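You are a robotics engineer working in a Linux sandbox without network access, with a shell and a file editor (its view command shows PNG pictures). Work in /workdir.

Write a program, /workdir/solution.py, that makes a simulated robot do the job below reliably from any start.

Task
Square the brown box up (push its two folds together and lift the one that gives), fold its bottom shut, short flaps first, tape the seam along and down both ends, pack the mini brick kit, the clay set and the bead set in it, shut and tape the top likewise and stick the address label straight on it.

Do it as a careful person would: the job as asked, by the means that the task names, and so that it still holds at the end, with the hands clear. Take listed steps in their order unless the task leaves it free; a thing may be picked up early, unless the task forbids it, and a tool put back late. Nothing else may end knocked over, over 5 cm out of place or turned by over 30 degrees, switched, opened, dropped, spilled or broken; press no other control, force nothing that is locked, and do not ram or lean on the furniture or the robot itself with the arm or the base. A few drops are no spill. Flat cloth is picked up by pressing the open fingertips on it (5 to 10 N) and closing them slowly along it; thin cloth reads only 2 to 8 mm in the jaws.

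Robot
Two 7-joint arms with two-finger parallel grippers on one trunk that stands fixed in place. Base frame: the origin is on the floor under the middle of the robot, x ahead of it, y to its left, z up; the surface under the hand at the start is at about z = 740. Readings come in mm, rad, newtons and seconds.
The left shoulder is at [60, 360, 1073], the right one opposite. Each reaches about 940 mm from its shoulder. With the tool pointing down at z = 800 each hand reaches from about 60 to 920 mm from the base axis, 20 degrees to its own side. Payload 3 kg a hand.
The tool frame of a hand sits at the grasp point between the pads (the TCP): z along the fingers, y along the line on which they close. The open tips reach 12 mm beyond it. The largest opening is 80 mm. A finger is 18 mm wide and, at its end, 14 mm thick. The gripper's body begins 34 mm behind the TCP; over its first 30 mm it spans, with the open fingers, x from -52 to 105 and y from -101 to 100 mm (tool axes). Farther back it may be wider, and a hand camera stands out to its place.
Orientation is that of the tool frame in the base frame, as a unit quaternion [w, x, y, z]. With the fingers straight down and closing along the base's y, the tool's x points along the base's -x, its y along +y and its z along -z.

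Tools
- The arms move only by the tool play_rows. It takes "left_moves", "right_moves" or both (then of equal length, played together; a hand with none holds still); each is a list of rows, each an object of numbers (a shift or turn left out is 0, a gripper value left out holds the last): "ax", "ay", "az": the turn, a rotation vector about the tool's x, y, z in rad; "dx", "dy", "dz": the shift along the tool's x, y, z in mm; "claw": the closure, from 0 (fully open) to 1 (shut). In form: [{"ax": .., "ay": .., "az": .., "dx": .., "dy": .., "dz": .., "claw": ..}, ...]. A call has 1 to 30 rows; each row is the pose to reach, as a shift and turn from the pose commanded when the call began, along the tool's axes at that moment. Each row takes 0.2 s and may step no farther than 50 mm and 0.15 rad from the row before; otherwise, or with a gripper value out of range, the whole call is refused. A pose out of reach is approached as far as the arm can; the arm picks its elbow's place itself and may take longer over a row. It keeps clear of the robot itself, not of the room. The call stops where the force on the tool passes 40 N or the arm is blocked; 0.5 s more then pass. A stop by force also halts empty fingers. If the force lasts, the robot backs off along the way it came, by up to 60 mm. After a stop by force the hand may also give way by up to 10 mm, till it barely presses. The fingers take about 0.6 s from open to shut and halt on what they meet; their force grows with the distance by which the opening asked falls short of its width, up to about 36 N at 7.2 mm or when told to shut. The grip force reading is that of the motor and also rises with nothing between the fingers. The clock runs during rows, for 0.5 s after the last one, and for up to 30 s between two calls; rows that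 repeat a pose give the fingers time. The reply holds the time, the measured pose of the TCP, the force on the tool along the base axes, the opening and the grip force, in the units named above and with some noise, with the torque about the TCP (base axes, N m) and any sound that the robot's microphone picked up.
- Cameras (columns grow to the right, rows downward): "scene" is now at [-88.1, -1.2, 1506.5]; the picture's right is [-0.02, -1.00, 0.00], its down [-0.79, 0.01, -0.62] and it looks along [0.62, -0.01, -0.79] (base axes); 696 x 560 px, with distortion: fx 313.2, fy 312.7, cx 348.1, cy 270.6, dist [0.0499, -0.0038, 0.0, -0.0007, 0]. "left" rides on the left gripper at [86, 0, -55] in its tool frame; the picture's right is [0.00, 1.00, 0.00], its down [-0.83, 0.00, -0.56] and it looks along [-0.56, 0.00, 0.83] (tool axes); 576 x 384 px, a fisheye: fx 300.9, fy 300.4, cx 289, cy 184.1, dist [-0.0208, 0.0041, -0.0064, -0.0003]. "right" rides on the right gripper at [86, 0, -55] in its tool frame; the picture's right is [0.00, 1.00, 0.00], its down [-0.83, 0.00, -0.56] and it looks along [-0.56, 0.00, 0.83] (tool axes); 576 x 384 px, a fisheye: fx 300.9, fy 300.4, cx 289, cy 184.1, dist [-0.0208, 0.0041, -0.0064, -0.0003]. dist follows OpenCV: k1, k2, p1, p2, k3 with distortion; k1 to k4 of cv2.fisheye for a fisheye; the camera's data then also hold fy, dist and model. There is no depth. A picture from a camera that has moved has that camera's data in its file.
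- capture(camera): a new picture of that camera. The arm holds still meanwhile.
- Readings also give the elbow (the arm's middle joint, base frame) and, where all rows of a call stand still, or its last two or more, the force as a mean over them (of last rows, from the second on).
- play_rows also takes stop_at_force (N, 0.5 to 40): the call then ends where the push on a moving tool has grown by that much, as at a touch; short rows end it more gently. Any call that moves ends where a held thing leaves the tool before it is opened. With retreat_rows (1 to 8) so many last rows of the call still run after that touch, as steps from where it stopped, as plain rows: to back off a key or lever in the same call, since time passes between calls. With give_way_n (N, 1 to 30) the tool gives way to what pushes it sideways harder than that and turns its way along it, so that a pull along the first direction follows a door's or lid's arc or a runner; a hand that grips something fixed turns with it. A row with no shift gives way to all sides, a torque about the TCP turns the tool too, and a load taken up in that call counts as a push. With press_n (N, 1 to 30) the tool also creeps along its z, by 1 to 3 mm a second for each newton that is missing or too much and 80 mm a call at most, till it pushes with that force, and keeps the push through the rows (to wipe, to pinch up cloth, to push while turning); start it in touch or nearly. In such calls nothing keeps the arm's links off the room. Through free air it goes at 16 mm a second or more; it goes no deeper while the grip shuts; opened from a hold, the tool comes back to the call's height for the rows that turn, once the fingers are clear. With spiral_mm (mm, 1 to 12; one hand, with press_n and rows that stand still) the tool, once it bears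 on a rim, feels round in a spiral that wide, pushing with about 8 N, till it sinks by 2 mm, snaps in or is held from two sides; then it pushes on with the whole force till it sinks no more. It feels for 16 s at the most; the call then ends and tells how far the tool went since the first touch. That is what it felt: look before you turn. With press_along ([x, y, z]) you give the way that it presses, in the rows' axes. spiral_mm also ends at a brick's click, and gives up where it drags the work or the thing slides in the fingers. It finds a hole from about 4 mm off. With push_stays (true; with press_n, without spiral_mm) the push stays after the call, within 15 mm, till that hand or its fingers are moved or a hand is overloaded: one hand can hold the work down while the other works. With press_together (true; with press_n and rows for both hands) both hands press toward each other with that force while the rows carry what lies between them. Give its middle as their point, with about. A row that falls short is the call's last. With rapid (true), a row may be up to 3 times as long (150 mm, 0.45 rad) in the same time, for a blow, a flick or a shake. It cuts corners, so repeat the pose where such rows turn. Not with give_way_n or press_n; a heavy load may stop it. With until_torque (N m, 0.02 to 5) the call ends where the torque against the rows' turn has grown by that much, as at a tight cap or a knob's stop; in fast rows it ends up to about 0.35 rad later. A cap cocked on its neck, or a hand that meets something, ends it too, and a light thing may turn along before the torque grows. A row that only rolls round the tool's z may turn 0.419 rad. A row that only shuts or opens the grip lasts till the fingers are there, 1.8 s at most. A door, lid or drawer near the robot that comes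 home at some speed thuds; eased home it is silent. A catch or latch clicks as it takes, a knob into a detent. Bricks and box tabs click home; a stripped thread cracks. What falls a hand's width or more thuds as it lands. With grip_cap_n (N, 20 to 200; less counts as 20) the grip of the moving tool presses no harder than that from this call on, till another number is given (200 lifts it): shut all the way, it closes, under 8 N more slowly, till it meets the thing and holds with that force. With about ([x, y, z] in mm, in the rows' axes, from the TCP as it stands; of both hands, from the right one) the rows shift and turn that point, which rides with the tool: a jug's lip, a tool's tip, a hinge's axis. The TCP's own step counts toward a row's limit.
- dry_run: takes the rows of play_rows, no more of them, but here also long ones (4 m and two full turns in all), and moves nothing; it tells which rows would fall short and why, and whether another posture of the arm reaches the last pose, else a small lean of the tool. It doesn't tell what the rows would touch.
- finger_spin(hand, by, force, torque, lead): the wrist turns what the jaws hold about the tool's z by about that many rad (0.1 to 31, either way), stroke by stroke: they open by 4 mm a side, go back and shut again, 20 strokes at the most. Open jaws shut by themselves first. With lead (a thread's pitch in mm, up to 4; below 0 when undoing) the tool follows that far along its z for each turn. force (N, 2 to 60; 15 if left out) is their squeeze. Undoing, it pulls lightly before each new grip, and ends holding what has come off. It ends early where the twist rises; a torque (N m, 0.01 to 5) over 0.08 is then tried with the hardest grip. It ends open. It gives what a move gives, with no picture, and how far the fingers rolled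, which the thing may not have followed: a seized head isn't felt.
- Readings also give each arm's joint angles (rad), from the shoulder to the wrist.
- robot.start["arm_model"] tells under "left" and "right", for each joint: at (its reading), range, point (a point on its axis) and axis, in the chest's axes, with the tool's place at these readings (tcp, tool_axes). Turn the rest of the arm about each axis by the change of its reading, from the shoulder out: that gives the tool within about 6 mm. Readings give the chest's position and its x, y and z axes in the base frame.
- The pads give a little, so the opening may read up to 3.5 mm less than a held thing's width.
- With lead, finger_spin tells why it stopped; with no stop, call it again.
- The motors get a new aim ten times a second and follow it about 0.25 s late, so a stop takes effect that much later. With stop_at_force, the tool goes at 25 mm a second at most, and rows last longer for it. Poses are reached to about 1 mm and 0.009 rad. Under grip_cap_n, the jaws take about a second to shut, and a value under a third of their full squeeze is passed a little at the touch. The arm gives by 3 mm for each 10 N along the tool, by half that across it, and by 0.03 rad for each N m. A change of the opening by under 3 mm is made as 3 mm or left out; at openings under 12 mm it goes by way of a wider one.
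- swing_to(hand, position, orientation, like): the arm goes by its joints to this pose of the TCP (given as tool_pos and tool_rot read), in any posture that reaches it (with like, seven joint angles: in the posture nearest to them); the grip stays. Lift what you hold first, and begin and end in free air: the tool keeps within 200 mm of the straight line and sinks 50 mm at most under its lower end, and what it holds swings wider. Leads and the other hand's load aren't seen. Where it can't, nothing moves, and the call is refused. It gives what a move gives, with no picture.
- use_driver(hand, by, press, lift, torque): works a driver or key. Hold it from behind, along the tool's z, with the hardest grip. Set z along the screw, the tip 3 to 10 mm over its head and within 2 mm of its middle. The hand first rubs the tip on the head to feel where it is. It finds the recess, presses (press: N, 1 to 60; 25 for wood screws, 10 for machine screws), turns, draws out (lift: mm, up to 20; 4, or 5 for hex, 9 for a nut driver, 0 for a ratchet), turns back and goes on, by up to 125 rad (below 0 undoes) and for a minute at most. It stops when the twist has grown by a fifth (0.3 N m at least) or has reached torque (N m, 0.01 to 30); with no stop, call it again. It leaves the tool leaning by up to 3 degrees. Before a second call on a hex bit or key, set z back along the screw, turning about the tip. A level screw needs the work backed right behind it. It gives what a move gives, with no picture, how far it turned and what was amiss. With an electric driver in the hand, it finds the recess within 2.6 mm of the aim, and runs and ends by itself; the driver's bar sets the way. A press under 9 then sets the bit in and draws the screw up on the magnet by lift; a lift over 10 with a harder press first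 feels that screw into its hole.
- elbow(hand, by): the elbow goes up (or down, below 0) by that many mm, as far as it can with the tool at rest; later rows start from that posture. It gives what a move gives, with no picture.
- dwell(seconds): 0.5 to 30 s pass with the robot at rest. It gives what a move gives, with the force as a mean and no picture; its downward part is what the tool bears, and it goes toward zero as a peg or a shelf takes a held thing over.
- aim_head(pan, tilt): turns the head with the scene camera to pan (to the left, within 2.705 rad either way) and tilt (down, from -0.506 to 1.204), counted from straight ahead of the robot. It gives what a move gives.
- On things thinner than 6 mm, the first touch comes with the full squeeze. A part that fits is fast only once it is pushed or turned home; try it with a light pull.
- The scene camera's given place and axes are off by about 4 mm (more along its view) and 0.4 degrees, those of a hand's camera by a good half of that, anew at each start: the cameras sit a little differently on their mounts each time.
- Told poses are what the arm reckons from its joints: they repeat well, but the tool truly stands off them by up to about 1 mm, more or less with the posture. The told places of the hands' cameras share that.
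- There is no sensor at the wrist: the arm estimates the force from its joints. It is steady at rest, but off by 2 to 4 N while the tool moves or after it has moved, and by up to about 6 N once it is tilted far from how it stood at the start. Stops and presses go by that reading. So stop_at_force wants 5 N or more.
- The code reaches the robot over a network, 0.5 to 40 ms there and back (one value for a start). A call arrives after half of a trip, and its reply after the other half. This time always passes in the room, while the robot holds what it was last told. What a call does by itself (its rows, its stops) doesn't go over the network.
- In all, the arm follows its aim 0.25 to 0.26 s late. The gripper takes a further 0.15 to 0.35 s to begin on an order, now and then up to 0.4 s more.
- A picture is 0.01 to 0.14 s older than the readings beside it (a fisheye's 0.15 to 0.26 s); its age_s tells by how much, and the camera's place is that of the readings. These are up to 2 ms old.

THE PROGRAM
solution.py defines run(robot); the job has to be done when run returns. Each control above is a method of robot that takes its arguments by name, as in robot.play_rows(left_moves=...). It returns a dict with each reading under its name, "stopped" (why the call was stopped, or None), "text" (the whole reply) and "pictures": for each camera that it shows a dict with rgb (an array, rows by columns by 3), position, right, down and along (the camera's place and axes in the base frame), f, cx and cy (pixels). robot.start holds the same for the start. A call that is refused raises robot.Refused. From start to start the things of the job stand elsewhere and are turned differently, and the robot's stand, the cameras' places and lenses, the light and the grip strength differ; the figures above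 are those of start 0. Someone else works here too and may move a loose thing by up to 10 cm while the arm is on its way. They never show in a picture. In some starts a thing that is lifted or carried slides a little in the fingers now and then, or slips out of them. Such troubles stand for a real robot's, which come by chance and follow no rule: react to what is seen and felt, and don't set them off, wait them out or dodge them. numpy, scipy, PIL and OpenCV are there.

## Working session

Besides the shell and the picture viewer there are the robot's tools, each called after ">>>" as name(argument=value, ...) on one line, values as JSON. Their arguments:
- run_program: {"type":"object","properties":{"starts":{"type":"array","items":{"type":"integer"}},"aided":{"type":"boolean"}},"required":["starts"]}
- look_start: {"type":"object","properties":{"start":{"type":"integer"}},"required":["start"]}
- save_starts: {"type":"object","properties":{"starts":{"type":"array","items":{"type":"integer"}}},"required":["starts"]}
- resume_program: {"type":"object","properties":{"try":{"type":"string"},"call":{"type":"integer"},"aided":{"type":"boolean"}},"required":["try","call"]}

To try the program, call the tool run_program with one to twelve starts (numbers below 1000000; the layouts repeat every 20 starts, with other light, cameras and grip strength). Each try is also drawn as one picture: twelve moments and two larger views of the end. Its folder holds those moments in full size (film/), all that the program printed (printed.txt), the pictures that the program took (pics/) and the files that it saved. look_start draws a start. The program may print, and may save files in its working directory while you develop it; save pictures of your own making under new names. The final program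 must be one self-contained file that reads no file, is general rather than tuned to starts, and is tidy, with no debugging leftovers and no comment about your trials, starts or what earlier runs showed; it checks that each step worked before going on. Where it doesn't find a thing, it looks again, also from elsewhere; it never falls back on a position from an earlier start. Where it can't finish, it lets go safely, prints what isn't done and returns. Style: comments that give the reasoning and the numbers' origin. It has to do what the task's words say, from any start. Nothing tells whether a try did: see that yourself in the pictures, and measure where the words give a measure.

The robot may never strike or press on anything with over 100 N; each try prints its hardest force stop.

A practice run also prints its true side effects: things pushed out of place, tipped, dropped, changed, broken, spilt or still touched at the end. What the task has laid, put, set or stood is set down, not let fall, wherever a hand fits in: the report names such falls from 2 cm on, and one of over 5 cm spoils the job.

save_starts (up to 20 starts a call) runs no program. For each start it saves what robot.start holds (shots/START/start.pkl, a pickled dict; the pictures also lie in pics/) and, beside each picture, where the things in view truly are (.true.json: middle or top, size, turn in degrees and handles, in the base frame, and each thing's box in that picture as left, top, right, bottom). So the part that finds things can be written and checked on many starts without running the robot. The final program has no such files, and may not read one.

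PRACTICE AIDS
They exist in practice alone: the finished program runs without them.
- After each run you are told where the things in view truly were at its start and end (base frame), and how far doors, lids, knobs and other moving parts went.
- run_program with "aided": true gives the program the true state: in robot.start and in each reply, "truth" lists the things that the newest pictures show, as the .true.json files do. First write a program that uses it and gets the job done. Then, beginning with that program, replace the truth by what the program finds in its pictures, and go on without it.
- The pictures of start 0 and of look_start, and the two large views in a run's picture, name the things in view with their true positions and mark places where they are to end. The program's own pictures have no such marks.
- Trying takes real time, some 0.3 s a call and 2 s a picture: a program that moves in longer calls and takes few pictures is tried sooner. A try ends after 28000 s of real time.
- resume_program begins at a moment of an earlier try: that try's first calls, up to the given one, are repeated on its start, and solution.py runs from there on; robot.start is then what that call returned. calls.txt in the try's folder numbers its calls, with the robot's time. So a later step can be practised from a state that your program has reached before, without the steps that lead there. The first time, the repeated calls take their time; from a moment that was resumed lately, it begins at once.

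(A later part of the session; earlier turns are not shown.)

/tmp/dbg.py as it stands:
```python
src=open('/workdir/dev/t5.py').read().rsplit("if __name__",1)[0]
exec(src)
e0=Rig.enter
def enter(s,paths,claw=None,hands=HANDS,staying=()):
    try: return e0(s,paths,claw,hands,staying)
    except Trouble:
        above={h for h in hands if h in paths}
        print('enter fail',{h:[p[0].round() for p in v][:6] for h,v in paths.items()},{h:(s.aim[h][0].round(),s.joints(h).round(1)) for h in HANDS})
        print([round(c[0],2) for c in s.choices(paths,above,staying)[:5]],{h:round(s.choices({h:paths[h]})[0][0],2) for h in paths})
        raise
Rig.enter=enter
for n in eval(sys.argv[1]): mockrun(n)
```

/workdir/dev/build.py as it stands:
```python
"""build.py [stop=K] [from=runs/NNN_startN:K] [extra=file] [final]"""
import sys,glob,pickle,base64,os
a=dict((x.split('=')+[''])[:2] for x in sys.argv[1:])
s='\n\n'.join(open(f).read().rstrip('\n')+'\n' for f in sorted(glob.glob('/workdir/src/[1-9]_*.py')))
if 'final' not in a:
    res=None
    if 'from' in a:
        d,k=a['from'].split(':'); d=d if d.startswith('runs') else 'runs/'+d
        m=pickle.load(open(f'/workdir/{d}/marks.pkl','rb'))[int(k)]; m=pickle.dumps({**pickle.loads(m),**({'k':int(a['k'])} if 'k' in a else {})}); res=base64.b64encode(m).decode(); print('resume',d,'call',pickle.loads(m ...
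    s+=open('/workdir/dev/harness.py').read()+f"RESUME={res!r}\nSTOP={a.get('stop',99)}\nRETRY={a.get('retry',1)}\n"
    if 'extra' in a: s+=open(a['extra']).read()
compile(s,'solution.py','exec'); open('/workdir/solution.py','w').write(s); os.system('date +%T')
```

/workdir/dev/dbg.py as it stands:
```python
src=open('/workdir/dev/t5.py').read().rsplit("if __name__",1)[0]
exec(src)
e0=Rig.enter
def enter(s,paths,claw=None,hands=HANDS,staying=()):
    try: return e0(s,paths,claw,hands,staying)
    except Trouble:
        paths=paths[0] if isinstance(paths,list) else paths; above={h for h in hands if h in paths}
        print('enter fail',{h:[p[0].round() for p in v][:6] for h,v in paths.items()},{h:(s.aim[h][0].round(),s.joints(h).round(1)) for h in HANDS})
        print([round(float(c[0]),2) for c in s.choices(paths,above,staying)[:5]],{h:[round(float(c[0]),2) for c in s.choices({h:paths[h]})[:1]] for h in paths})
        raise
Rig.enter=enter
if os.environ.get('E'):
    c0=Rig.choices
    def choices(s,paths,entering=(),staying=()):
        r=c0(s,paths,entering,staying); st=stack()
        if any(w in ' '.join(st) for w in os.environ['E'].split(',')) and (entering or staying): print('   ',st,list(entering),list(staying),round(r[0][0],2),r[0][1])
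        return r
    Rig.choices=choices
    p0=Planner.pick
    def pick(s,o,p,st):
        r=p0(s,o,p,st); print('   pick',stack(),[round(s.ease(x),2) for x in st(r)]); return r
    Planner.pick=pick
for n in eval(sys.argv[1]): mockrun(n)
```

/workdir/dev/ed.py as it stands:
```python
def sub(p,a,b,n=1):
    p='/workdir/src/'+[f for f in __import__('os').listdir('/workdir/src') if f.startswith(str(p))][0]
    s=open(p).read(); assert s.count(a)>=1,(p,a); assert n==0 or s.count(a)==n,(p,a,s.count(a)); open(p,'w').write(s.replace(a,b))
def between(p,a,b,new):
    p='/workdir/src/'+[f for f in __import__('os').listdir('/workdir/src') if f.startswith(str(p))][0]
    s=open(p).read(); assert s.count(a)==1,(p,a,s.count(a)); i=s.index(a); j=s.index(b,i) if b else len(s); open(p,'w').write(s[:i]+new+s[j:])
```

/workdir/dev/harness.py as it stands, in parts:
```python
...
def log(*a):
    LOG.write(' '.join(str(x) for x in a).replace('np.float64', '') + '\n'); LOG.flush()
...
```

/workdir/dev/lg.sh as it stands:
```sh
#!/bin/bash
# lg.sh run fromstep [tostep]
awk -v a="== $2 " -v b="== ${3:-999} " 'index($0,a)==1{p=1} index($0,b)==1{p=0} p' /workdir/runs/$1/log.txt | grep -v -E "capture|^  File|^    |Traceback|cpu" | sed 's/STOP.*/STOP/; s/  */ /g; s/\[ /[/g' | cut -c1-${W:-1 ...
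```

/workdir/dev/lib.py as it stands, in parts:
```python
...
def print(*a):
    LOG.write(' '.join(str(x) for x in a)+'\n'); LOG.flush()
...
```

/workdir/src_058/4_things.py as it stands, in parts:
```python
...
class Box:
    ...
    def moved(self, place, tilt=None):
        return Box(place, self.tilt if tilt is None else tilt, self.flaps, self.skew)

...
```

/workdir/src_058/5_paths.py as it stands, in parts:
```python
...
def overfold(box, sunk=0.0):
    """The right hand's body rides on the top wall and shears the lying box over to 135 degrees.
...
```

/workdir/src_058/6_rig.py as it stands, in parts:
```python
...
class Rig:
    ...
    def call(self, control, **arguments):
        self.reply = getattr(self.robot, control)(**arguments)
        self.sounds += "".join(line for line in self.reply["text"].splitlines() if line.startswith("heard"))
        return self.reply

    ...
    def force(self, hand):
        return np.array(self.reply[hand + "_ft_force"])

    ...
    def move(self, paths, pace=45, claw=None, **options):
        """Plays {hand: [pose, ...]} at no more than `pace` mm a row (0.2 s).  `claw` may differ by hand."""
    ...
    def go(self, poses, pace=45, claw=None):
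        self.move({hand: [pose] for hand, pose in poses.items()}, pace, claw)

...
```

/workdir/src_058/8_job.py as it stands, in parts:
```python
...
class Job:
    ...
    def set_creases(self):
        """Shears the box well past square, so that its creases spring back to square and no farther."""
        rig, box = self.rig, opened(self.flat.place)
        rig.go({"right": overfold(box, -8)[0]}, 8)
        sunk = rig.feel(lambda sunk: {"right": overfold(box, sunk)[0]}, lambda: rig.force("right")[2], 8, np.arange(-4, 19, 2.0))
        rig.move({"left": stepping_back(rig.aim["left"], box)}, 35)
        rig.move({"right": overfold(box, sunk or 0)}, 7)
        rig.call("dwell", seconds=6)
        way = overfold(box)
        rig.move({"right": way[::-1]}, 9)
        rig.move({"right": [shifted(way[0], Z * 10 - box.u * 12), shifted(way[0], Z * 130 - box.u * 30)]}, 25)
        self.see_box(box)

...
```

View /workdir/runs/058_start78/film.png

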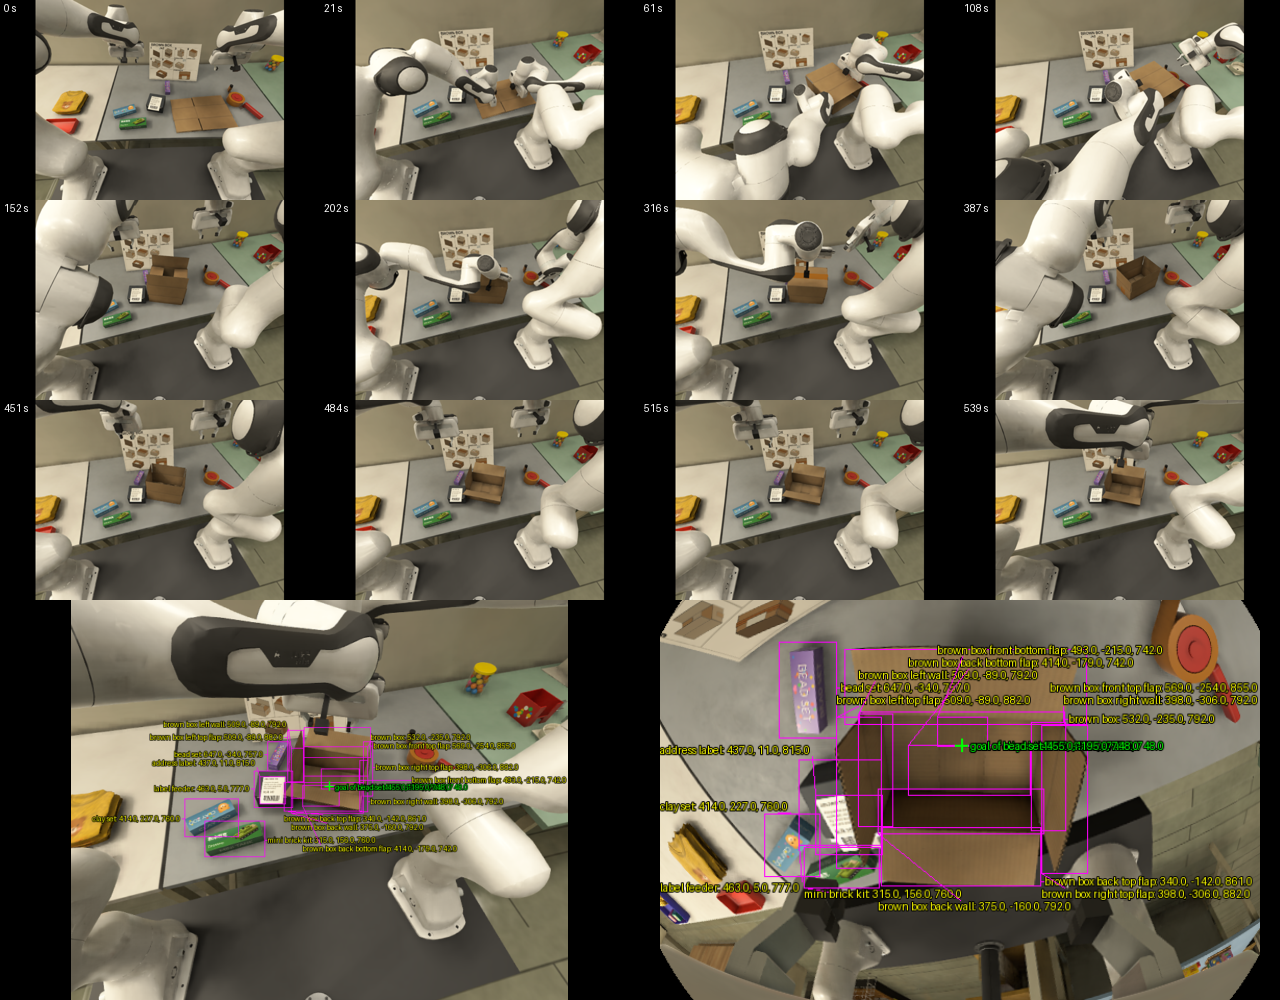

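```bash
cd /workdir; W=230 dev/lg.sh 058_start72 16 22 | grep -v " dry\|REFUSED" | head -130 | cut -c1-215
```

```text
== 16 splay (call 311, 376s)
 #312 380s enter R[500 -439 1130] F[-2 0 0] w69.8 
 #313 382s swing swing_to L[345 77 1130] F[-1 -1 0] w80.0 ql[-0.7 -1.2 1. 2.3 0.9 1.7 -1.3] 
 #314 383s enter L[345 77 1130] F[-1 0 0] w69.8 R[500 -439 1130] F[-3 0 1] w69.8 
 #316 385s close_in L[338 101 860] F[-1 -1 0] w69.8 
 find brick kit: [347.7 81.2 105.7] (0.0s) err [-2.3 2.2 -0.3]
 #319 388s close_in L[340 105 802] F[-1 -1 -1] w69.8 
 find brick kit: [346.7 81.4 105.8] (0.0s) err [-3.3 2.4 -0.2]
 #321 391s take L[346 81 781] F[-1 0 1] w69.8 
 #322 392s grip L[347 81 781] F[-1 2 1] w54.6 kit@[-3 -1 21] y106 t0 g21 
 #323 394s take L[347 81 811] F[-1 0 0] w54.6 kit@[-3 -1 21] y106 t0 g20 
 #324 395s set_down L[345 136 875] F[0 -1 -1] w54.6 kit@[-3 0 21] y109 t0 g21 
 #325 396s set_down L[346 137 797] F[-2 0 0] w54.6 kit@[-3 -1 21] y109 t0 g21 
 #326 397s feel L[346 137 794] F[-2 1 0] w54.6 kit@[-3 -1 21] y109 t0 g21 
 #327 398s feel L[346 137 791] F[-1 0 -1] w54.6 kit@[-3 -1 21] y109 t0 g21 
 #328 399s feel L[345 137 788] F[-1 0 -2] w54.6 kit@[-3 0 21] y109 t1 g21 
 #329 399s feel L[345 137 785] F[-1 0 -3] w54.6 kit@[-3 0 21] y109 t0 g21 
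 #330 400s feel L[345 137 784] F[-2 0 -2] w54.6 kit@[-3 0 22] y109 t0 g20 
 #331 401s feel L[346 137 781] F[-1 0 -1] w54.6 kit@[-3 -1 21] y109 t0 g21 
 #332 402s feel L[346 137 781] F[-3 0 5] w54.6 kit@[-3 -1 21] y109 t0 g22 
 #333 402s feel L[346 137 781] F[-4 0 11] w54.6 T[0.3 -0.3 0.1] kit@[-3 -1 21] y109 t0 g21 
 #334 404s grip L[346 137 781] F[-2 0 -1] w68.6 
 #335 405s set_down L[346 138 882] F[-1 -1 0] w68.6 
 #336 407s rise L[346 137 1130] F[-1 1 1] w68.6 R[500 -439 1130] F[-1 0 0] w69.8 
 #337 410s swing swing_to L[298 -96 1130] F[0 0 0] w68.6 ql[-0.4 -1.1 1.2 2.2 0.9 1.3 0.1] 
 #338 414s swing swing_to R[560 -200 1130] F[0 0 0] w69.8 qr[-1.1 0.5 1.6 1.8 -0.3 1.5 -2.2] 
 #339 415s enter L[297 -96 1130] F[-1 0 0] w39.8 R[560 -200 1130] F[0 0 0] w40.2 
 #341 416s approach L[298 -96 1028] F[-1 0 1] w39.8 R[560 -200 1028] F[-1 -1 1] w40.2 
 refit [429.5 -148.1 68.4] -> [430.7 -145. 67.3] skew 2.6 flaps [90. 89. 87. 92. 2. -0. 1. 2.] match 0.81 true [432.5 -146. 792. -112. 90. ]
 #345 419s splay L[365 -123 914] F[-2 0 1] w39.8 T[0.2 -0.1 0.4] R[493 -174 914] F[-2 0 2] w40.2 
 #346 426s splay L[320 -105 864] F[-1 1 2] w39.8 R[539 -192 863] F[-1 1 -1] w40.2 box[512 -175 792] y-112 w89 b90,93,90,90 t-0,-0,-82,-81 
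 #347 428s splay L[320 -105 916] F[0 0 2] w39.8 R[538 -192 916] F[0 0 -1] w40.2 
== 17 pack_set (call 347, 428s)
 #348 429s rise L[320 -105 1130] F[0 1 1] w39.8 R[539 -192 1130] F[-1 0 -1] w40.2 
 #349 434s enter R[485 -388 1130] F[-2 1 1] w80.0 
 #350 436s swing swing_to L[485 92 1130] F[-1 -1 -1] w39.8 ql[-1.3 -0.8 1.4 1.8 0.8 1.9 -0. ] 
 #351 437s enter L[485 92 1130] F[-1 -1 -1] w79.6 R[485 -388 1130] F[-2 0 0] w80.0 
 refit [429.5 -148.1 68.4] -> [427.3 -148.1 67.3] skew 1.9 flaps [90. 89. 87. 92. 0. 0. -85. -82.] match 0.79 true [430.5 -144.5 792. -112. 90. ]
 #356 439s enter R[500 -440 1130] F[-2 1 0] w69.8 
 #357 442s swing swing_to L[345 137 1130] F[-1 0 1] w79.6 ql[-0.7 -1.2 0.9 2.4 0.8 1.7 1.8] 
 #358 443s enter L[345 137 1130] F[0 0 1] w69.8 R[500 -440 1130] F[-1 0 0] w69.8 
 #360 445s close_in L[353 114 860] F[0 0 1] w69.8 box[512 -175 792] y-112 w89 b90,92,90,90 t-0,-0,-82,-81 
 find brick kit: [349.4 135.3 108.7] (0.0s) err [3.4 1.3 -0.3]
 MOVED mini brick kit [346.0, 134.0, 760.0] -> [345.0, 81.0, 760.0] yaw 109.0->109.0 tilt 0 hand at 49
 #363 448s close_in L[357 112 802] F[-1 -1 1] w69.8 
 find brick kit: NO (0.1s)
 #365 450s rise L[357 112 1130] F[-2 1 2] w69.8 R[500 -440 1130] F[-2 1 0] w69.8 
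 #366 454s enter L[490 120 1130] F[-1 1 1] w79.6 R[500 -440 1130] F[-2 1 0] w80.0 
 find brick kit: [336.9 75.7 108.7] (0.1s) err [-8.1 -5.3 -0.3]
 #371 456s enter R[500 -440 1130] F[-2 0 0] w69.8 
 #372 459s swing swing_to L[336 76 1130] F[-1 2 1] w79.6 ql[-1. 1.1 2.2 2.3 -0.8 1.6 0.3] 
 #373 460s enter L[336 76 1130] F[-1 1 1] w69.8 R[500 -440 1130] F[-1 1 1] w69.8 
 #375 462s close_in L[329 100 860] F[-1 0 1] w69.8 
 find brick kit: [342.6 82. 108.3] (0.0s) err [-2.4 1. -0.7]
 #378 465s close_in L[334 106 802] F[-1 1 1] w69.8 
 find brick kit: [341.4 82.6 108.5] (0.0s) err [-3.6 1.6 -0.5]
 #380 467s take L[341 82 782] F[-2 0 2] w69.8 
 #381 469s grip L[341 82 782] F[-2 0 2] w54.6 kit@[-2 0 22] y109 t0 g20 
 #382 470s take L[341 83 811] F[-2 -1 -1] w54.6 kit@[-3 0 21] y109 t0 g21 
 #383 473s pack_set L[402 -137 1010] F[-2 0 0] w54.6 kit@[-3 1 21] y68 t7 g21 box[497 -170 792] y-105 w89 b90,92,90,90 t-0,-0,-74,-80 
 #384 475s pack_set L[401 -137 878] F[0 -1 0] w54.6 kit@[-2 0 21] y68 t7 g21 
 #385 477s pack_set L[402 -137 825] F[-1 1 -1] w54.6 kit@[-2 0 22] y68 t7 g21 
 #386 478s feel L[402 -137 821] F[0 0 -1] w54.6 kit@[-2 0 22] y68 t7 g21 
 #387 479s feel L[401 -137 818] F[-1 0 2] w54.6 kit@[-3 0 22] y68 t6 g21 
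 #388 480s feel L[402 -138 814] F[0 0 4] w54.6 kit@[-3 0 22] y68 t6 g21 box[500 -171 792] y-105 w89 b90,92,90,90 t-0,-0,-74,-80 
 #389 480s feel L[401 -138 812] F[-2 1 6] w54.6 T[-0.1 -0.6 0.3] kit@[-3 0 22] y68 t6 g21 
 MOVED mini brick kit [398.0, -139.0, 790.0] -> [397.0, -138.0, 767.0] yaw 68.0->68.0 tilt 0 hand at 22
 #390 482s grip L[401 -137 812] F[-1 0 1] w63.6 box[501 -171 792] y-105 w89 b90,90,90,90 t-0,-0,-74,-80 
 #391 484s pack_set L[402 -138 914] F[0 -1 -1] w63.6 
== 18 pack_set (call 392, 484s)
 #393 485s rise L[402 -137 1130] F[-1 1 0] w63.6 R[500 -440 1130] F[-2 0 1] w69.8 
 #394 489s enter L[482 92 1130] F[0 2 -2] w79.6 R[482 -388 1130] F[-1 0 0] w80.0 
 refit [427.3 -148.1 67.3] -> [413.3 -153.8 73.8] skew 2.4 flaps [90. 89. 86. 92. 1. 0. -82. -75.] match 0.80 true [416.5 -150.5 792. -105. 90. ]
 #399 491s enter R[500 -462 1130] F[-3 0 0] w65.9 
 #400 495s swing swing_to L[455 154 1130] F[-1 0 -2] w79.6 ql[-0.9 -0.9 1. 2.2 0.8 1.5 1.3] 
 #401 496s enter L[455 154 1130] F[-1 0 -1] w65.5 R[500 -462 1130] F[-1 0 0] w65.9 
 #403 498s close_in L[452 128 860] F[-1 0 0] w65.5 
 find clay set: [461.1 153.3 81.7] (0.0s) err [3.1 -3.7 -0.3]
 #406 501s close_in L[457 128 802] F[-2 0 0] w65.5 
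 find clay set: [460.3 154.1 81.7] (0.0s) err [2.3 -2.9 -0.3]
 #408 503s take L[460 154 781] F[0 0 0] w65.5 
 #409 505s grip L[460 154 781] F[0 0 1] w51.1 set@[-3 -1 21] y82 t0 g21 
 #410 506s take L[460 154 811] F[-1 -1 -2] w51.1 set@[-3 -1 21] y82 t0 g20 
 #411 510s pack_set L[440 -162 1010] F[-1 0 0] w51.1 set@[-3 -1 20] y74 t7 g21 
 #412 512s pack_set L[440 -161 878] F[0 1 -2] w51.1 set@[-3 0 21] y74 t7 g22 
 #413 514s pack_set L[440 -162 831] F[-1 0 2] w51.1 kit@[-10 56 57] y68 t0 g20 set@[-2 0 21] y74 t7 g20 gap159(13, 6) ql[-1.2 -1.2 1.9 1.8 1.3 1.1 1.6] qr[-2.2 0.2 2.1 2. -0.2 1.6 -0. ] STOP
 #414 516s pack_set dwell kit@[-10 56 57] y68 t0 g21 set@[-2 0 21] y74 t7 g21 
<run_path>.Stopped: stopped in row 2 (left hand): the force on the tool changed by as much as was asked; the commanded pose now lies on the row's line, as far along as the tool got

 #415 517s clear_hands L[440 -161 860] F[-1 1 -1] w51.1 set@[-2 0 20] y74 t7 g21 
 #416 521s set_down L[460 155 1008] F[-1 0 -1] w51.1 set@[-3 0 21] y81 t0 g21 
 #417 524s set_down L[460 154 795] F[-2 0 0] w51.1 set@[-3 0 21] y81 t0 g21 
 #418 524s feel L[460 154 792] F[-1 -1 0] w51.1 set@[-2 -1 21] y81 t0 g21 
 #419 525s feel L[460 154 789] F[0 -2 -1] w51.1 set@[-2 -1 21] y81 t0 g21 
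 #420 526s feel L[460 154 786] F[-2 -1 -1] w51.1 set@[-2 -1 21] y81 t0 g21 
 #421 526s feel L[460 154 783] F[-2 0 -1] w51.1 set@[-2 -1 21] y81 t0 g20 
 #422 527s feel L[460 154 781] F[-2 0 -1] w51.1 set@[-2 0 21] y81 t0 g21 
 #423 528s feel L[460 154 781] F[-2 0 3] w51.1 set@[-2 0 21] y81 t0 g21 
 #424 529s feel L[460 154 781] F[-4 1 9] w51.1 set@[-2 0 21] y81 t0 g21 
 #425 531s grip L[460 154 781] F[-2 0 0] w65.1 
 #426 532s set_down L[459 155 879] F[-1 -1 1] w65.1 
 #427 534s rise L[460 156 1128] F[-1 -1 1] w65.1 
 #428 535s grip L[460 156 1128] F[-1 -1 0] w80.0 
 #429 536s clear_hands R[500 -462 1160] F[-2 -1 -1] w65.9 
 #430 538s grip R[500 -462 1160] F[-2 -1 0] w80.0 
 #431 540s enter L[490 122 1128] F[-2 0 -2] w80.0 R[500 -440 1130] F[-2 0 1] w80.0 
 find tape gun: [503. -623. 33.3] (0.0s) err [-2. -0. 0.3]
 #436 542s enter L[469 87 1128] F[0 0 0] w80.0 R[468 -393 1129] F[-2 0 1] w80.0 
 refit [413.3 -153.8 73.8] -> [413.3 -153.3 74.4] skew 2.3 flaps [90. 90. 86. 92. -0. -0. -81. -73.] match 0.81 true [416.5 -150.5 792. -105. 90. ]
 #441 543s enter L[490 122 1129] F[-2 1 0] w80.0 R[500 -440 1130] F[-2 2 0] w80.0 
 find clay set: [456. 153.2 81.3] (0.1s) err [-5. -2.8 0.3]
 find bead set: [661. -349.3 147.9] (0.1s) err [-2. -4.3 -1.1]
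== 18 pack_set (call 445, 543s)
 #446 544s enter L[469 89 1128] F[0 0 0] w80.0 R[468 -394 1130] F[-1 0 0] w80.0 
 refit [413.3 -153.3 74.4] -> [413.2 -153.5 74.3] skew 2.3 flaps [90. 90. 86. 92. 0. 0. -82. -73.] match 0.80 true [416.5 -150.5 792. -105. 90. ]
 #451 548s enter L[457 155 1128] F[0 0 0] w65.9 R[500 -461 1130] F[-2 1 1] w65.9 
 #453 550s close_in L[452 129 858] F[-1 0 0] w65.9 
 find clay set: [462.6 152.6 81.3] (0.0s) err [1.6 -3.4 0.3]
 #456 553s close_in L[458 128 799] F[-2 -1 0] w65.9 
 find clay set: [462.6 153.1 81.3] (0.0s) err [1.6 -2.9 0.3]
 #458 555s take L[462 153 779] F[-2 1 1] w65.9 
 #459 558s grip L[462 153 779] F[-1 2 1] w51.1 set@[-3 0 19] y82 t0 g22 
 #460 559s take L[462 153 809] F[-1 0 -2] w51.1 set@[-4 -1 19] y82 t0 g21 
 #461 562s pack_set L[440 -160 1009] F[-1 0 -2] w51.1 set@[-3 0 18] y74 t7 g20 
 #462 564s pack_set L[441 -161 878] F[-1 0 1] w51.1 set@[-3 0 19] y74 t7 g21 
 #463 567s pack_set L[441 -161 828] F[-1 -2 9] w51.1 T[0.4 0.2 0.3] kit@[-11 54 55] y68 t1 g21 set@[-3 0 18] y74 t7 g21 
 #464 567s feel L[441 -161 827] F[0 -1 16] w51.1 T[0.6 0.4 0.1] kit@[-11 55 54] y68 t0 g21 set@[-3 0 19] y74 t6 g21 
 MOVED clay set [444.0, -159.0, 809.0] -> [476.0, -167.0, 773.0] yaw 74.0->75.0 tilt 90 hand at 20
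 #465 570s grip L[441 -161 828] F[-1 -2 0] w60.1 T[0.5 -0. 0.2] 
 #466 571s pack_set L[440 -160 914] F[-1 -1 0] w60.1 
```

```bash
cd /workdir; cat > /tmp/refit_stats.py <<'E'
import re,glob,numpy as np,collections
rows=[]
for f in sorted(glob.glob('runs/05[5-8]_start*/log.txt')):
    step=None; L=open(f).read().splitlines()
    for i,l in enumerate(L):
        if l.startswith('== '): step=l.split()[1]
        m=re.match(r'\s+refit \[(.*?)\] -> \[(.*?)\] skew (\S+) flaps \[(.*?)\] match (\S+) true \[(.*?)\]',l)
        if m:
            prev=[x for x in L[max(0,i-6):i] if 'capture' not in x][-1:]
            kind='see' if prev and ' dry' in prev[0] else 'again' if prev and 'refit' in prev[0] else 'stay'
            a=np.array(m[1].split(),float); b=np.array(m[2].split(),float); t=np.array(m[6].split(),float)
            rows.append((f.split('/')[1],int(step),kind,float(m[5]),np.hypot(*(b-t[:3])[:2]),(b[2]-t[3]+90)%180-90,np.hypot(*(a-t[:3])[:2]),np.hypot(*(a-b)[:2]),b[2]-a[2]))
by=collections.defaultdict(list)
for r in rows: by[r[1],r[2]].append(r[3:])
for k in sorted(by):
    v=np.array(by[k]); print(k,len(v),'match',np.percentile(v[:,0],[0,5,50]).round(2),'err',np.percentile(v[:,1],[50,95,100]).round(1),'yaw',np.percentile(abs(v[:,2]),[50,95,100]).round(1),'prior err',np.percentile(v[:,3],[50,95,100]).round(1),'apart',np.percentile(np.hypot(v[:,4],2*v[:,5]),[50,95,100]).round(1))
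E
python /tmp/refit_stats.py; grep -h MOVED runs/05[5-8]_start*/log.txt | grep -v "brown box" | wc -l; for f in runs/05[5-8]_start*/log.txt; do awk -v f=$f '/^== /{s=$2" "$3} /MOVED/ && !/brown box/ {print f, s, $0}' $f; done | sed 's/  */ /g; s/runs.//; s/.log.txt//' | awk '{ if ($NF>30) print }' | cut -c1-190
```

```text
(3, 'see') 47 match [0.77 0.81 0.9 ] err [3.2 5.7 6.2] yaw [0.3 0.7 0.8] prior err [10.4 12.6 15. ] apart [12.  15.3 16.9]
(4, 'see') 43 match [0.72 0.79 0.86] err [2.3 4.  6.2] yaw [0.4 1.1 1.7] prior err [0.7 1.6 2.9] apart [2.8 4.7 6.3]
(4, 'stay') 51 match [0.63 0.68 0.79] err [2.2 4.1 5.6] yaw [0.4 1.1 1.5] prior err [2.9 5.6 6.2] apart [3.1 6.3 7.1]
(5, 'stay') 47 match [0.63 0.68 0.85] err [2.6 4.4 4.7] yaw [0.4 1.5 1.6] prior err [2.3 4.1 6.2] apart [2.2 3.7 4.1]
(6, 'see') 104 match [0.55 0.63 0.87] err [3.  5.3 7.3] yaw [0.4 1.1 1.8] prior err [2.5 4.6 5.2] apart [ 3.3  8.2 11.4]
(6, 'stay') 51 match [0.52 0.66 0.79] err [2.7 7.3 8.2] yaw [1.4 4.3 7.1] prior err [2.8 5.2 6. ] apart [ 6.1 10.4 15.8]
(7, 'see') 1 match [0.9 0.9 0.9] err [2.2 2.2 2.2] yaw [0.9 0.9 0.9] prior err [2.6 2.6 2.6] apart [2.6 2.6 2.6]
(8, 'again') 144 match [0. 0. 0.] err [150.4 243.8 313.3] yaw [25.8 43.8 52.5] prior err [167.3 245.6 273. ] apart [29.1 65.1 83.1]
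(8, 'see') 9 match [0. 0. 0.] err [128.4 135.8 136. ] yaw [22.1 23.9 24.3] prior err [133.9 133.9 133.9] apart [ 5.4  9.8 11.7]
(13, 'again') 4 match [0.   0.05 0.4 ] err [17.9 26.  26.9] yaw [0.8 1.  1. ] prior err [50.7 57.3 58.5] apart [32.2 44.8 47. ]
(13, 'see') 46 match [0.56 0.79 0.86] err [2.5 5.2 6. ] yaw [0.5 1.6 1.9] prior err [1.5 3.9 8.5] apart [3.  6.2 7.9]
(13, 'stay') 46 match [0.71 0.72 0.81] err [2.1 5.8 6.8] yaw [0.5 1.3 1.6] prior err [4.  5.9 7.5] apart [3.5 6.4 8.3]
(14, 'again') 1 match [0.73 0.73 0.73] err [34.7 34.7 34.7] yaw [1.1 1.1 1.1] prior err [40.2 40.2 40.2] apart [5.8 5.8 5.8]
(14, 'see') 48 match [0.   0.75 0.88] err [ 2.6  4.6 43.4] yaw [0.3 1.8 2.5] prior err [ 1.5  4.7 38.8] apart [ 3.2  5.9 19.3]
(14, 'stay') 46 match [0.51 0.74 0.8 ] err [ 2.7  4.9 34.6] yaw [0.6 1.3 2.4] prior err [ 2.5  5.8 34.7] apart [2.2 5.2 8.2]
(15, 'again') 24 match [0. 0. 0.] err [ 68.  159.3 171.2] yaw [ 7.2 25.5 30.1] prior err [104.2 166.4 174. ] apart [43.  69.7 71.6]
(15, 'see') 49 match [0.45 0.78 0.9 ] err [ 2.5  4.4 39.3] yaw [0.3 1.2 6.8] prior err [ 1.6  5.3 39.7] apart [ 2.1  4.1 16.2]
(15, 'stay') 44 match [0.78 0.8  0.88] err [ 2.1  5.4 44.2] yaw [0.3 1.  1.4] prior err [ 2.2  4.4 43.4] apart [ 2.3  4.9 16.1]
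(16, 'see') 4 match [0.64 0.64 0.68] err [22.2 40.7 40.7] yaw [1.1 2.7 2.9] prior err [22.2 41.2 42.4] apart [ 8.4 11.4 11.8]
(16, 'stay') 48 match [0.53 0.57 0.81] err [ 1.8 26.4 38.7] yaw [0.3 1.7 3.1] prior err [ 2.6 25.3 40.7] apart [ 3.6  6.8 10.9]
(17, 'see') 42 match [0.74 0.78 0.84] err [2.5 5.1 6.2] yaw [0.4 0.9 2. ] prior err [2.2 5.4 5.8] apart [2.4 4.4 6.2]
(18, 'see') 50 match [0.72 0.76 0.84] err [2.3 4.6 6.4] yaw [0.4 1.1 2.1] prior err [ 2.4  5.4 11.1] apart [ 0.9  1.9 19.9]
(19, 'see') 51 match [0.7  0.76 0.85] err [2.4 4.6 5.3] yaw [0.5 1.1 1.6] prior err [2.6 5.1 6.6] apart [1.4 4.5 6.3]
(20, 'see') 40 match [0.72 0.77 0.84] err [2.7 4.9 6.4] yaw [0.4 1.2 2. ] prior err [2.6 4.6 5.3] apart [1.  1.9 2.9]
(20, 'stay') 40 match [0.64 0.67 0.78] err [3.2 6.7 7.8] yaw [0.7 1.7 3. ] prior err [2.7 4.9 6.4] apart [2.7 7.  8.2]
(21, 'see') 93 match [0.67 0.72 0.88] err [2.8 5.8 6.9] yaw [0.6 1.2 1.9] prior err [2.4 4.8 5.2] apart [1.5 4.4 6.6]
(21, 'stay') 42 match [0.   0.27 0.66] err [ 4.1  7.7 11. ] yaw [0.6 1.8 2.4] prior err [2.2 4.9 6.1] apart [ 6.3 10.8 13.2]
(22, 'see') 3 match [0.66 0.66 0.69] err [1.2 1.4 1.4] yaw [0.1 1.8 2. ] prior err [2.2 4.5 4.8] apart [2.6 5.6 5.9]
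(28, 'see') 38 match [0.75 0.77 0.85] err [2.2 4.3 5.9] yaw [0.2 1.1 2.2] prior err [3.2 6.6 7.1] apart [2.3 4.8 5. ]
(30, 'see') 38 match [0.71 0.74 0.82] err [2.2 4.2 5.4] yaw [0.3 0.9 2. ] prior err [ 4.  10.5 14.7] apart [ 2.4 10.9 13.4]
88
055_start25 19 pack_set MOVED bead set [769.0, 16.0, 757.0] -> [862.0, -21.0, 757.0] yaw 0.0->0.0 tilt 0 hand at 51
055_start42 1 reach_folds MOVED clay set [476.0, 159.0, 760.0] -> [478.0, 238.0, 760.0] yaw 91.0->91.0 tilt 0 hand at 49
055_start59 19 pack_set MOVED bead set [772.0, -133.0, 757.0] -> [785.0, -49.0, 757.0] yaw 101.0->101.0 tilt 0 hand at 51
056_start25 19 pack_set MOVED bead set [769.0, 16.0, 757.0] -> [753.0, -2.0, 757.0] yaw 0.0->0.0 tilt 0 hand at 37
056_start35 15 bring_near MOVED bead set [647.0, -61.0, 757.0] -> [645.0, -24.0, 757.0] yaw 80.0->80.0 tilt 0 hand at 49
056_start35 15 bring_near MOVED bead set [645.0, -23.0, 757.0] -> [624.0, -5.0, 757.0] yaw 80.0->80.0 tilt 0 hand at 36
056_start35 18 pack_set MOVED clay set [408.0, 239.0, 760.0] -> [385.0, 219.0, 760.0] yaw 96.0->96.0 tilt 0 hand at 40
056_start35 19 pack_set MOVED bead set [649.0, 17.0, 757.0] -> [615.0, 67.0, 757.0] yaw 140.0->140.0 tilt 0 hand at 52
056_start51 15 bring_near MOVED bead set [675.0, -274.0, 757.0] -> [613.0, -201.0, 757.0] yaw -97.0->-96.0 tilt 0 hand at 52
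056_start56 19 pack_set MOVED bead set [693.0, -268.0, 787.0] -> [682.0, -273.0, 757.0] yaw 95.0->91.0 tilt 0 hand at 134
057_start46 15 bring_near MOVED bead set [654.0, -159.0, 757.0] -> [626.0, -83.0, 757.0] yaw -52.0->-52.0 tilt 0 hand at 53
057_start46 15 bring_near MOVED bead set [627.0, -83.0, 757.0] -> [668.0, -87.0, 757.0] yaw -52.0->-52.0 tilt 0 hand at 54
057_start54 19 pack_set MOVED bead set [729.0, 140.0, 786.0] -> [726.0, 140.0, 757.0] yaw -4.0->-5.0 tilt 0 hand at 116
057_start60 15 bring_near MOVED bead set [677.0, -169.0, 757.0] -> [691.0, -190.0, 757.0] yaw 129.0->129.0 tilt 0 hand at 45
057_start60 15 bring_near MOVED bead set [691.0, -189.0, 1112.0] -> [662.0, -228.0, 757.0] yaw 129.0->118.0 tilt 0 hand at 316
057_start60 15 bring_near MOVED bead set [662.0, -228.0, 757.0] -> [676.0, -245.0, 757.0] yaw 118.0->118.0 tilt 0 hand at 45
057_start60 18 pack_set MOVED clay set [694.0, 5.0, 760.0] -> [630.0, 13.0, 760.0] yaw -176.0->-176.0 tilt 0 hand at 47
057_start60 18 pack_set MOVED clay set [630.0, 13.0, 760.0] -> [670.0, 0.0, 760.0] yaw -176.0->-176.0 tilt 0 hand at 57
057_start65 17 pack_set MOVED mini brick kit [381.0, 147.0, 760.0] -> [377.0, 213.0, 760.0] yaw -91.0->-91.0 tilt 0 hand at 48
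057_start65 19 pack_set MOVED bead set [769.0, 16.0, 757.0] -> [752.0, -8.0, 757.0] yaw 0.0->0.0 tilt 0 hand at 39
057_start66 19 pack_set MOVED bead set [692.0, -23.0, 757.0] -> [775.0, 27.0, 757.0] yaw 8.0->8.0 tilt 0 hand at 51
057_start66 19 pack_set MOVED bead set [775.0, 27.0, 757.0] -> [752.0, 48.0, 757.0] yaw 8.0->8.0 tilt 0 hand at 43
057_start68 18 pack_set MOVED clay set [505.0, 243.0, 760.0] -> [544.0, 285.0, 760.0] yaw -63.0->-61.0 tilt 0 hand at 48
057_start68 19 pack_set MOVED bead set [758.0, -35.0, 787.0] -> [740.0, -29.0, 757.0] yaw -101.0->-100.0 tilt 0 hand at 164
058_start69 16 splay MOVED bead set [703.0, -89.0, 757.0] -> [679.0, -38.0, 757.0] yaw 91.0->90.0 tilt 0 hand at 51
058_start71 16 splay MOVED bead set [675.0, -274.0, 757.0] -> [633.0, -240.0, 757.0] yaw -97.0->-96.0 tilt 0 hand at 55
058_start72 17 pack_set MOVED mini brick kit [346.0, 134.0, 760.0] -> [345.0, 81.0, 760.0] yaw 109.0->109.0 tilt 0 hand at 49
058_start73 18 pack_set MOVED clay set [683.0, -29.0, 760.0] -> [635.0, -77.0, 760.0] yaw 62.0->62.0 tilt 0 hand at 49
058_start73 18 pack_set MOVED clay set [635.0, -77.0, 760.0] -> [670.0, -75.0, 760.0] yaw 62.0->60.0 tilt 0 hand at 102
058_start74 2 open_up MOVED clay set [454.0, 195.0, 760.0] -> [455.0, 275.0, 760.0] yaw -158.0->-155.0 tilt 0 hand at 90
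058_start75 15 bring_near MOVED bead set [647.0, -61.0, 757.0] -> [646.0, -25.0, 757.0] yaw 80.0->80.0 tilt 0 hand at 48
058_start75 18 pack_set MOVED clay set [408.0, 239.0, 760.0] -> [387.0, 221.0, 760.0] yaw 96.0->96.0 tilt 0 hand at 39
```

```bash
cd /workdir; cat dev/all.sh; cat dev/st.py; ls dev; cat dev/mock.py 2>/dev/null | head -120
```

```text
cd /workdir/dev; (OMP_NUM_THREADS=1 python dbg.py "range(0,20,2)" > /tmp/a.txt 2>&1 &  OMP_NUM_THREADS=1 python dbg.py "range(1,20,2)" > /tmp/b.txt 2>&1; wait); cat /tmp/a.txt /tmp/b.txt | sed 's/  */ /g; s/\[ /[/g' | cut -c1-330
# load a saved job state: J=state('056_start54',14)
import sys,os,pickle
_a=sys.argv; sys.argv=['x','[]']
exec(open('/workdir/dev/dbg.py').read()); sys.argv=_a
_h=open('/workdir/dev/harness.py').read(); exec(_h[_h.index('def freeze'):])
def state(run,k):
    m=pickle.loads(pickle.load(open(f'/workdir/runs/{run}/marks.pkl','rb'))[k])
    n=int(run.split('start')[1]); M=Mock(n%20); J=Job(M); J.__dict__.update(thaw(m['job'])); J.m=m
    for h in HANDS: M.q[h]=np.array(m['last'][h+'_joint angles']).reshape(np.shape(M.q[h]))
    J.rig.reply=M.reply(); J.rig.aim=m['aim']; M.cmd=dict(m['aim'])
    return J
all.sh
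base0.py
build.py
c2.py
c3.py
cal.py
col.py
core.py
crop.py
dbg.py
e1.py
e10.py
e11.py
e2.py
e3.py
e4.py
e5.py
e6.py
e7.py
e8.py
e9.py
ed.py
harness.py
kin.py
kin2.py
l1.py
l2.py
lay.py
layouts.pkl
lg.sh
lib.py
log.txt
maps.py
mk.sh
mock.py
mont.py
n1.py
n2.py
n3.py
n4.py
ortho.py
p1.py
r1.py
r2.py
r3.py
r4.py
rec.py
replay.py
show.sh
slides.py
st.py
study.py
study2.py
study3.py
survey.py
t1.py
t2.py
t3.py
t4.py
t5.py
t6.py
t7.py
t8.py
t9.py
tools.py
v1.py
v2.py
v3.py
v4.py
v5.py
v6.py
x1.py
x2.py
x3.py
x4.py
x5.py
x6.py
x7.py
exec(open('/workdir/dev/core.py').read())
import time
def layout(n):
    n%=20; T=truths(n); L=pickle.load(open('/workdir/dev/layouts.pkl','rb'))[n]; out={'edge':(L[1][0][0],X.copy())}
    extra={6:{'red tape gun':dict(centre=[429,-596],yaw=10)},15:{'red tape gun':dict(centre=[429,-496],yaw=10)}}
    T.update(extra.get(n,{}))
    for k in('brown box','mini brick kit','clay set','bead set','address label','red tape gun','box leaflet'):
        if k in T: out[k]=true_place(k,T[k])
        else: out[k]=None
    return out
def true_place(k,g):
    c=vec(*g['centre'][:2],g['yaw'])
    if k=='brown box': c[:2]+=85*heading(c[2])[:2]; c[2]+=180
    if k=='box leaflet': c[2]+=90; c[:2]-=92*heading(c[2])[:2]
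    if k=='address label': c[2]+=270
    return c
def q2R(q): return Rotation.from_quat([q[1],q[2],q[3],q[0]]).as_matrix()
def stack():
    f=sys._getframe(); st=[]
    while f:
        if f.f_code.co_filename.endswith(('8_job.py','6_rig.py')) and f.f_code.co_name not in('call','move','go'): st.append(f'{f.f_code.co_name}:{f.f_lineno}')
        f=f.f_back
    return st
class Mock:
    class Refused(Exception): pass
    def __init__(s,n):
        s.start=pickle.load(open(f'/workdir/shots/{n%20}/start.pkl','rb')); s.arms={h:Arm(s.start,h) for h in HANDS}
        s.q={h:np.array([s.start[h+'_joint angles']]) for h in HANDS}; s.cmd={h:(np.array(s.start[h+'_tool_pos']),q2R(s.start[h+'_tool_rot'])) for h in HANDS}
        s.w={h:80. for h in HANDS}; s.t=0; s.calls=0; s.swings=0; s.gap=999; s.room=9
    def reply(s,text=''):
        s.calls+=1; r=dict(stopped=None,text=text,clock=round(s.t,1))
        for h in HANDS:
            p,R,_,_=s.arms[h].forward(s.q[h]); x,y,z,w=Rotation.from_matrix(R[0]).as_quat()
            r.update({h+'_tool_pos':p[0].tolist(),h+'_tool_rot':[w,x,y,z],h+'_ft_force':[0,0,0],h+'_wrist_torque':[0,0,0],h+'_grip_width':s.w[h],h+'_joint angles':s.q[h][0].tolist()})
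        return r
    def play_rows(s,**kw):
        rows={h:kw[h+'_moves'] for h in HANDS if h+'_moves' in kw}; base=dict(s.cmd); s.t+=.5
        assert len({len(r) for r in rows.values()})==1
        for i in range(len(next(iter(rows.values())))):
            s.t+=.2
            for h in rows:
                r=rows[h][i]; p=base[h][0]+base[h][1]@[r['dx'],r['dy'],r['dz']]; R=base[h][1]@Rotation.from_rotvec([r['ax'],r['ay'],r['az']]).as_matrix()
                assert norm(p-s.cmd[h][0])<50 and norm(rotvec(R.T@s.cmd[h][1]))<.15
                s.cmd[h]=(p,R)
                if 'claw' in r: assert 0<=r['claw']<=1; s.w[h]=80*(1-r['claw'])
                for _ in range(5): s.q[h],miss=s.arms[h].approach(s.q[h],(p,R))
                a=s.arms[h]; rm=np.minimum(s.q[h]-a.low,a.high-s.q[h]).min()
                if rm<s.room: s.room=rm; s.lim=f"{stack()} {h} row {i} {p.round()} {s.q[h][0]}"
                if miss[0]>.01: return s.reply(f'{h} out of reach {s.q[h]}')
            (cl,rl),(cr,rr)=(s.arms[h].balls(s.q[h]) for h in HANDS); d=cdist(cl[0],cr[0])-rl[:,None]-rr
            if d.min()<s.gap:
                s.gap=d.min(); f=sys._getframe(); st=[]
                while f: 
                    if f.f_code.co_filename.endswith(('8_job.py',)): st.append(f'{f.f_code.co_name}:{f.f_lineno}')
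                    f=f.f_back
                s.where=f"{st} row {i} balls {[int(x) for x in np.unravel_index(d.argmin(),d.shape)]} L{s.cmd['left'][0].round()} {s.q['left'][0]} R{s.cmd['right'][0].round()} {s.q['right'][0]}"
        return s.reply()
    def swing_to(s,hand,position,orientation,like):
        s.q[hand]=np.array([like]); s.cmd[hand]=(np.array(position),q2R(orientation)); s.t+=3; s.swings+=1
        for _ in range(20): s.q[hand],_m=s.arms[hand].approach(s.q[hand],s.cmd[hand])
        return s.reply()
    def dry_run(s,**k): return dict(text='')
    def dwell(s,seconds): s.t+=seconds; return s.reply()
    def aim_head(s,**k): return s.reply()
```

```bash
cd /workdir; PYTHONPATH=dev python - <<'E'
from ed import *
sub(8,'''        rig.move({"right": overfold(box, sunk or 0)}, 7)
        rig.call("dwell", seconds=6)
        way = overfold(box)
''','''        for step in range(len(overfold(box))):
            for _ in range(8):
                rig.go({"right": overfold(box, sunk or 0)[step]}, 7)
                if rig.force("right")[2] < 99:
                    break
                box = box.moved(box.place + box.u * 6)
        rig.call("dwell", seconds=6)
        way = overfold(box)
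''')
E
python dev/build.py from=058_start74:3 stop=4 retry=0
```

```text
08:20:35
resume runs/058_start74 call 36
```

>>> resume_program(try="runs/058_start74", call=36, aided=true)

```text
start 74: the program ran to its end; ended at 77 s after 32 calls; force stops 0; side effects: none; picture: runs/059_start74/film.png
truly, at the start (base frame, mm): brown box middle [549.0, -15.0, 742.0], turned -64.0 degrees; mini brick kit middle [418.0, 356.0, 760.0], turned -161.0 degrees; brown box inside top [509.0, -35.0, 828.0], turned -64.0 degrees; clay set middle [454.0, 195.0, 760.0], turned -158.0 degrees; bead set middle [729.0, 137.0, 757.0], turned -4.0 degrees; address label middle [692.0, 251.0, 815.0], turned -87.0 degrees; brown box left bottom flap middle [453.0, -23.0, 749.0], turned to 0.0 degrees (shut 90.0, open 0.0); brown box front bottom flap middle [465.0, -56.0, 742.0], turned to 0.0 degrees (shut 90.0, open 0.0); brown box left wall middle [534.0, 16.0, 749.0], turned to 2.0 degrees (shut 90.0, open 0.0); brown box back bottom flap middle [540.0, -209.0, 752.0], turned to 0.0 degrees (shut 90.0, open 0.0); brown box back wall middle [624.0, -168.0, 752.0], turned to 178.0 degrees (shut 90.0, open 0.0); brown box left top flap middle [615.0, 56.0, 749.0], turned to 0.0 degrees (shut 90.0, open 0.0); brown box front top flap middle [633.0, 26.0, 742.0], turned to 0.0 degrees (shut 90.0, open 0.0); brown box back top flap middle [708.0, -126.0, 752.0], turned to 0.0 degrees (shut 90.0, open 0.0); label feeder middle [717.0, 252.0, 777.0], turned -87.0 degrees; red tape gun middle [594.0, -440.0, 769.0], turned 19.0 degrees
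truly, at the end (base frame, mm): brown box middle [613.0, -146.0, 742.0], turned -64.0 degrees; mini brick kit middle [418.0, 356.0, 760.0], turned -161.0 degrees; clay set middle [455.0, 275.0, 760.0], turned -155.0 degrees; bead set middle [729.0, 137.0, 757.0], turned -4.0 degrees; address label middle [692.0, 251.0, 815.0], turned -87.0 degrees; brown box back bottom flap middle [525.0, -180.0, 915.0], turned to 0.0 degrees (shut 90.0, open 0.0); brown box right bottom flap middle [583.0, -291.0, 828.0], turned to 0.0 degrees (shut 90.0, open 0.0); brown box back wall middle [610.0, -139.0, 915.0], turned to 87.7 degrees (shut 90.0, open 0.0); brown box left wall middle [559.0, -32.0, 829.0], turned to 92.3 degrees (shut 90.0, open 0.0); brown box left top flap middle [640.0, 6.0, 829.0], turned to -0.0 degrees (shut 90.0, open 0.0); brown box back top flap middle [695.0, -99.0, 915.0], turned to 0.0 degrees (shut 90.0, open 0.0); brown box right wall middle [664.0, -252.0, 829.0], turned to 92.3 degrees (shut 90.0, open 0.0); brown box left bottom flap middle [478.0, -71.0, 829.0], turned to -0.0 degrees (shut 90.0, open 0.0); red tape gun middle [594.0, -440.0, 769.0], turned 19.0 degrees; brown box right top flap middle [745.0, -214.0, 828.0], turned to 0.0 degrees (shut 90.0, open 0.0); label feeder middle [717.0, 252.0, 777.0], turned -87.0 degrees
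truly, parts that move: brown box left bottom flap turns from 90 (shut) to 0 (open) degrees: 0 at the start, 0 to 0 on the way, -0 at the end; brown box front bottom flap turns from 90 (shut) to 0 (open) degrees: 0 at the start, 0 to 0.1 on the way, 0.1 at the end; brown box left wall turns from 90 (shut) to 0 (open) degrees: 2 at the start, 2 to 134.9 on the way, 92.3 at the end; brown box back bottom flap turns from 90 (shut) to 0 (open) degrees: 0 at the start, 0 to 0 on the way, 0 at the end; brown box back wall turns from 90 (shut) to 0 (open) degrees: 178 at the start, 45.1 to 178 on the way, 87.7 at the end; brown box left top flap turns from 90 (shut) to 0 (open) degrees: 0 at the start, 0 to 0 on the way, -0 at the end; brown box front top flap turns from 90 (shut) to 0 (open) degrees: 0 at the start, 0 to 0.1 on the way, 0.1 at the end; brown box back top flap turns from 90 (shut) to 0 (open) degrees: 0 at the start, 0 to 0 on the way, 0 at the end
```

```bash
cd /workdir; W=200 dev/lg.sh 059_start74 3 | head -40 | tail -28
```

```text
 #40 43s feel R[667 -256 880] F[2 -2 2] w47.9 box[619 -159 744] y-64 w103 b0,-0,0,0 t0,-0,0,0 
 #41 44s feel R[668 -255 878] F[3 -2 2] w47.9 T[-0.3 0.1 0.3] box[619 -160 744] y-64 w103 b0,-0,0,0 t0,-0,0,0 
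 #42 44s feel R[668 -255 876] F[1 -1 2] w47.9 box[619 -161 744] y-64 w104 b0,-0,0,0 t0,-0,0,0 
 #43 45s feel R[667 -255 874] F[0 -2 4] w47.9 box[620 -161 745] y-64 w105 b0,-0,0,0 t0,-0,0,0 
 #44 46s feel R[668 -255 872] F[1 -2 2] w47.9 box[620 -162 745] y-64 w105 b0,-0,0,0 t0,-0,0,0 
 #45 46s feel R[668 -255 870] F[3 -3 2] w47.9 
 #46 47s feel R[667 -255 868] F[2 -3 2] w47.9 box[620 -162 745] y-64 w106 b0,-0,0,0 t0,-0,0,0 
 #47 48s feel R[668 -255 867] F[2 -2 6] w47.9 box[620 -163 745] y-64 w106 b0,-0,0,0 t0,-0,0,0 
 #48 48s feel R[668 -255 867] F[0 -3 8] w47.9 
 #49 49s feel R[668 -254 867] F[0 -3 11] w47.9 
 #50 52s set_creases L[503 85 1025] F[0 0 -1] w47.9 R[667 -253 865] F[1 0 9] w47.9 box[620 -163 742] y-64 w106 b0,-0,0,0 t0,-0,0,0 
 #51 52s set_creases R[667 -253 865] F[1 1 9] w47.9 
 #52 53s set_creases R[662 -242 865] F[0 0 2] w47.9 box[620 -163 742] y-64 w111 b0,-0,0,0 t0,-0,0,0 
 #53 54s set_creases R[657 -232 867] F[-1 1 2] w47.9 box[618 -159 742] y-64 w114 b0,-0,0,0 t0,-0,0,0 
 #54 55s set_creases R[651 -220 870] F[-1 1 0] w47.9 box[616 -154 742] y-64 w116 b0,-0,0,0 t0,-0,0,0 
 #55 56s set_creases R[645 -210 873] F[0 2 -1] w47.9 box[614 -149 742] y-64 w118 b0,-0,0,0 t0,-0,0,0 
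 #56 57s set_creases R[640 -198 876] F[1 1 -1] w47.9 box[612 -145 742] y-65 w120 b0,-0,0,0 t0,-0,0,0 
 #57 58s set_creases R[634 -187 873] F[2 1 0] w47.9 box[613 -145 742] y-65 w125 b0,-0,0,0 t0,-0,0,0 
 #58 59s set_creases R[629 -176 870] F[-1 1 -2] w47.9 box[613 -145 742] y-65 w130 b0,-0,0,0 t0,-0,0,0 
 #59 60s set_creases R[624 -164 866] F[1 1 1] w47.9 box[613 -145 742] y-65 w135 b0,-0,0,0 t0,-0,0,0 
 #60 66s set_creases dwell box[613 -145 742] y-65 w135 b-0,-0,0,0 t-0,-0,0,0 
 #61 70s set_creases R[667 -254 879] F[-1 0 1] w47.9 box[613 -146 742] y-64 w95 b-0,-0,0,0 t-0,-0,0,0 
 #62 72s set_creases R[680 -282 1009] F[-1 2 0] w47.9 box[613 -146 742] y-64 w92 b-0,-0,0,0 t-0,-0,0,0 
 #63 73s rise L[503 86 1130] F[0 0 -1] w47.9 R[680 -282 1130] F[1 1 1] w47.9 
 #64 77s enter L[540 106 1130] F[-1 0 0] w79.9 R[540 -374 1130] F[-2 3 2] w79.9 T[-0.5 -0.2 -0. ] 
 #65 dry left_moves right_moves ok
 refit [609.4 -134.5 115.8] -> [612.6 -140. 116.1] skew -3.0 flaps [1. 1. -2. 2. 2. -0. 2. -0.] match 0.89 true [611.5 -142.5 828.5 -64. 0. ]
== end (call 68, 77s)
```

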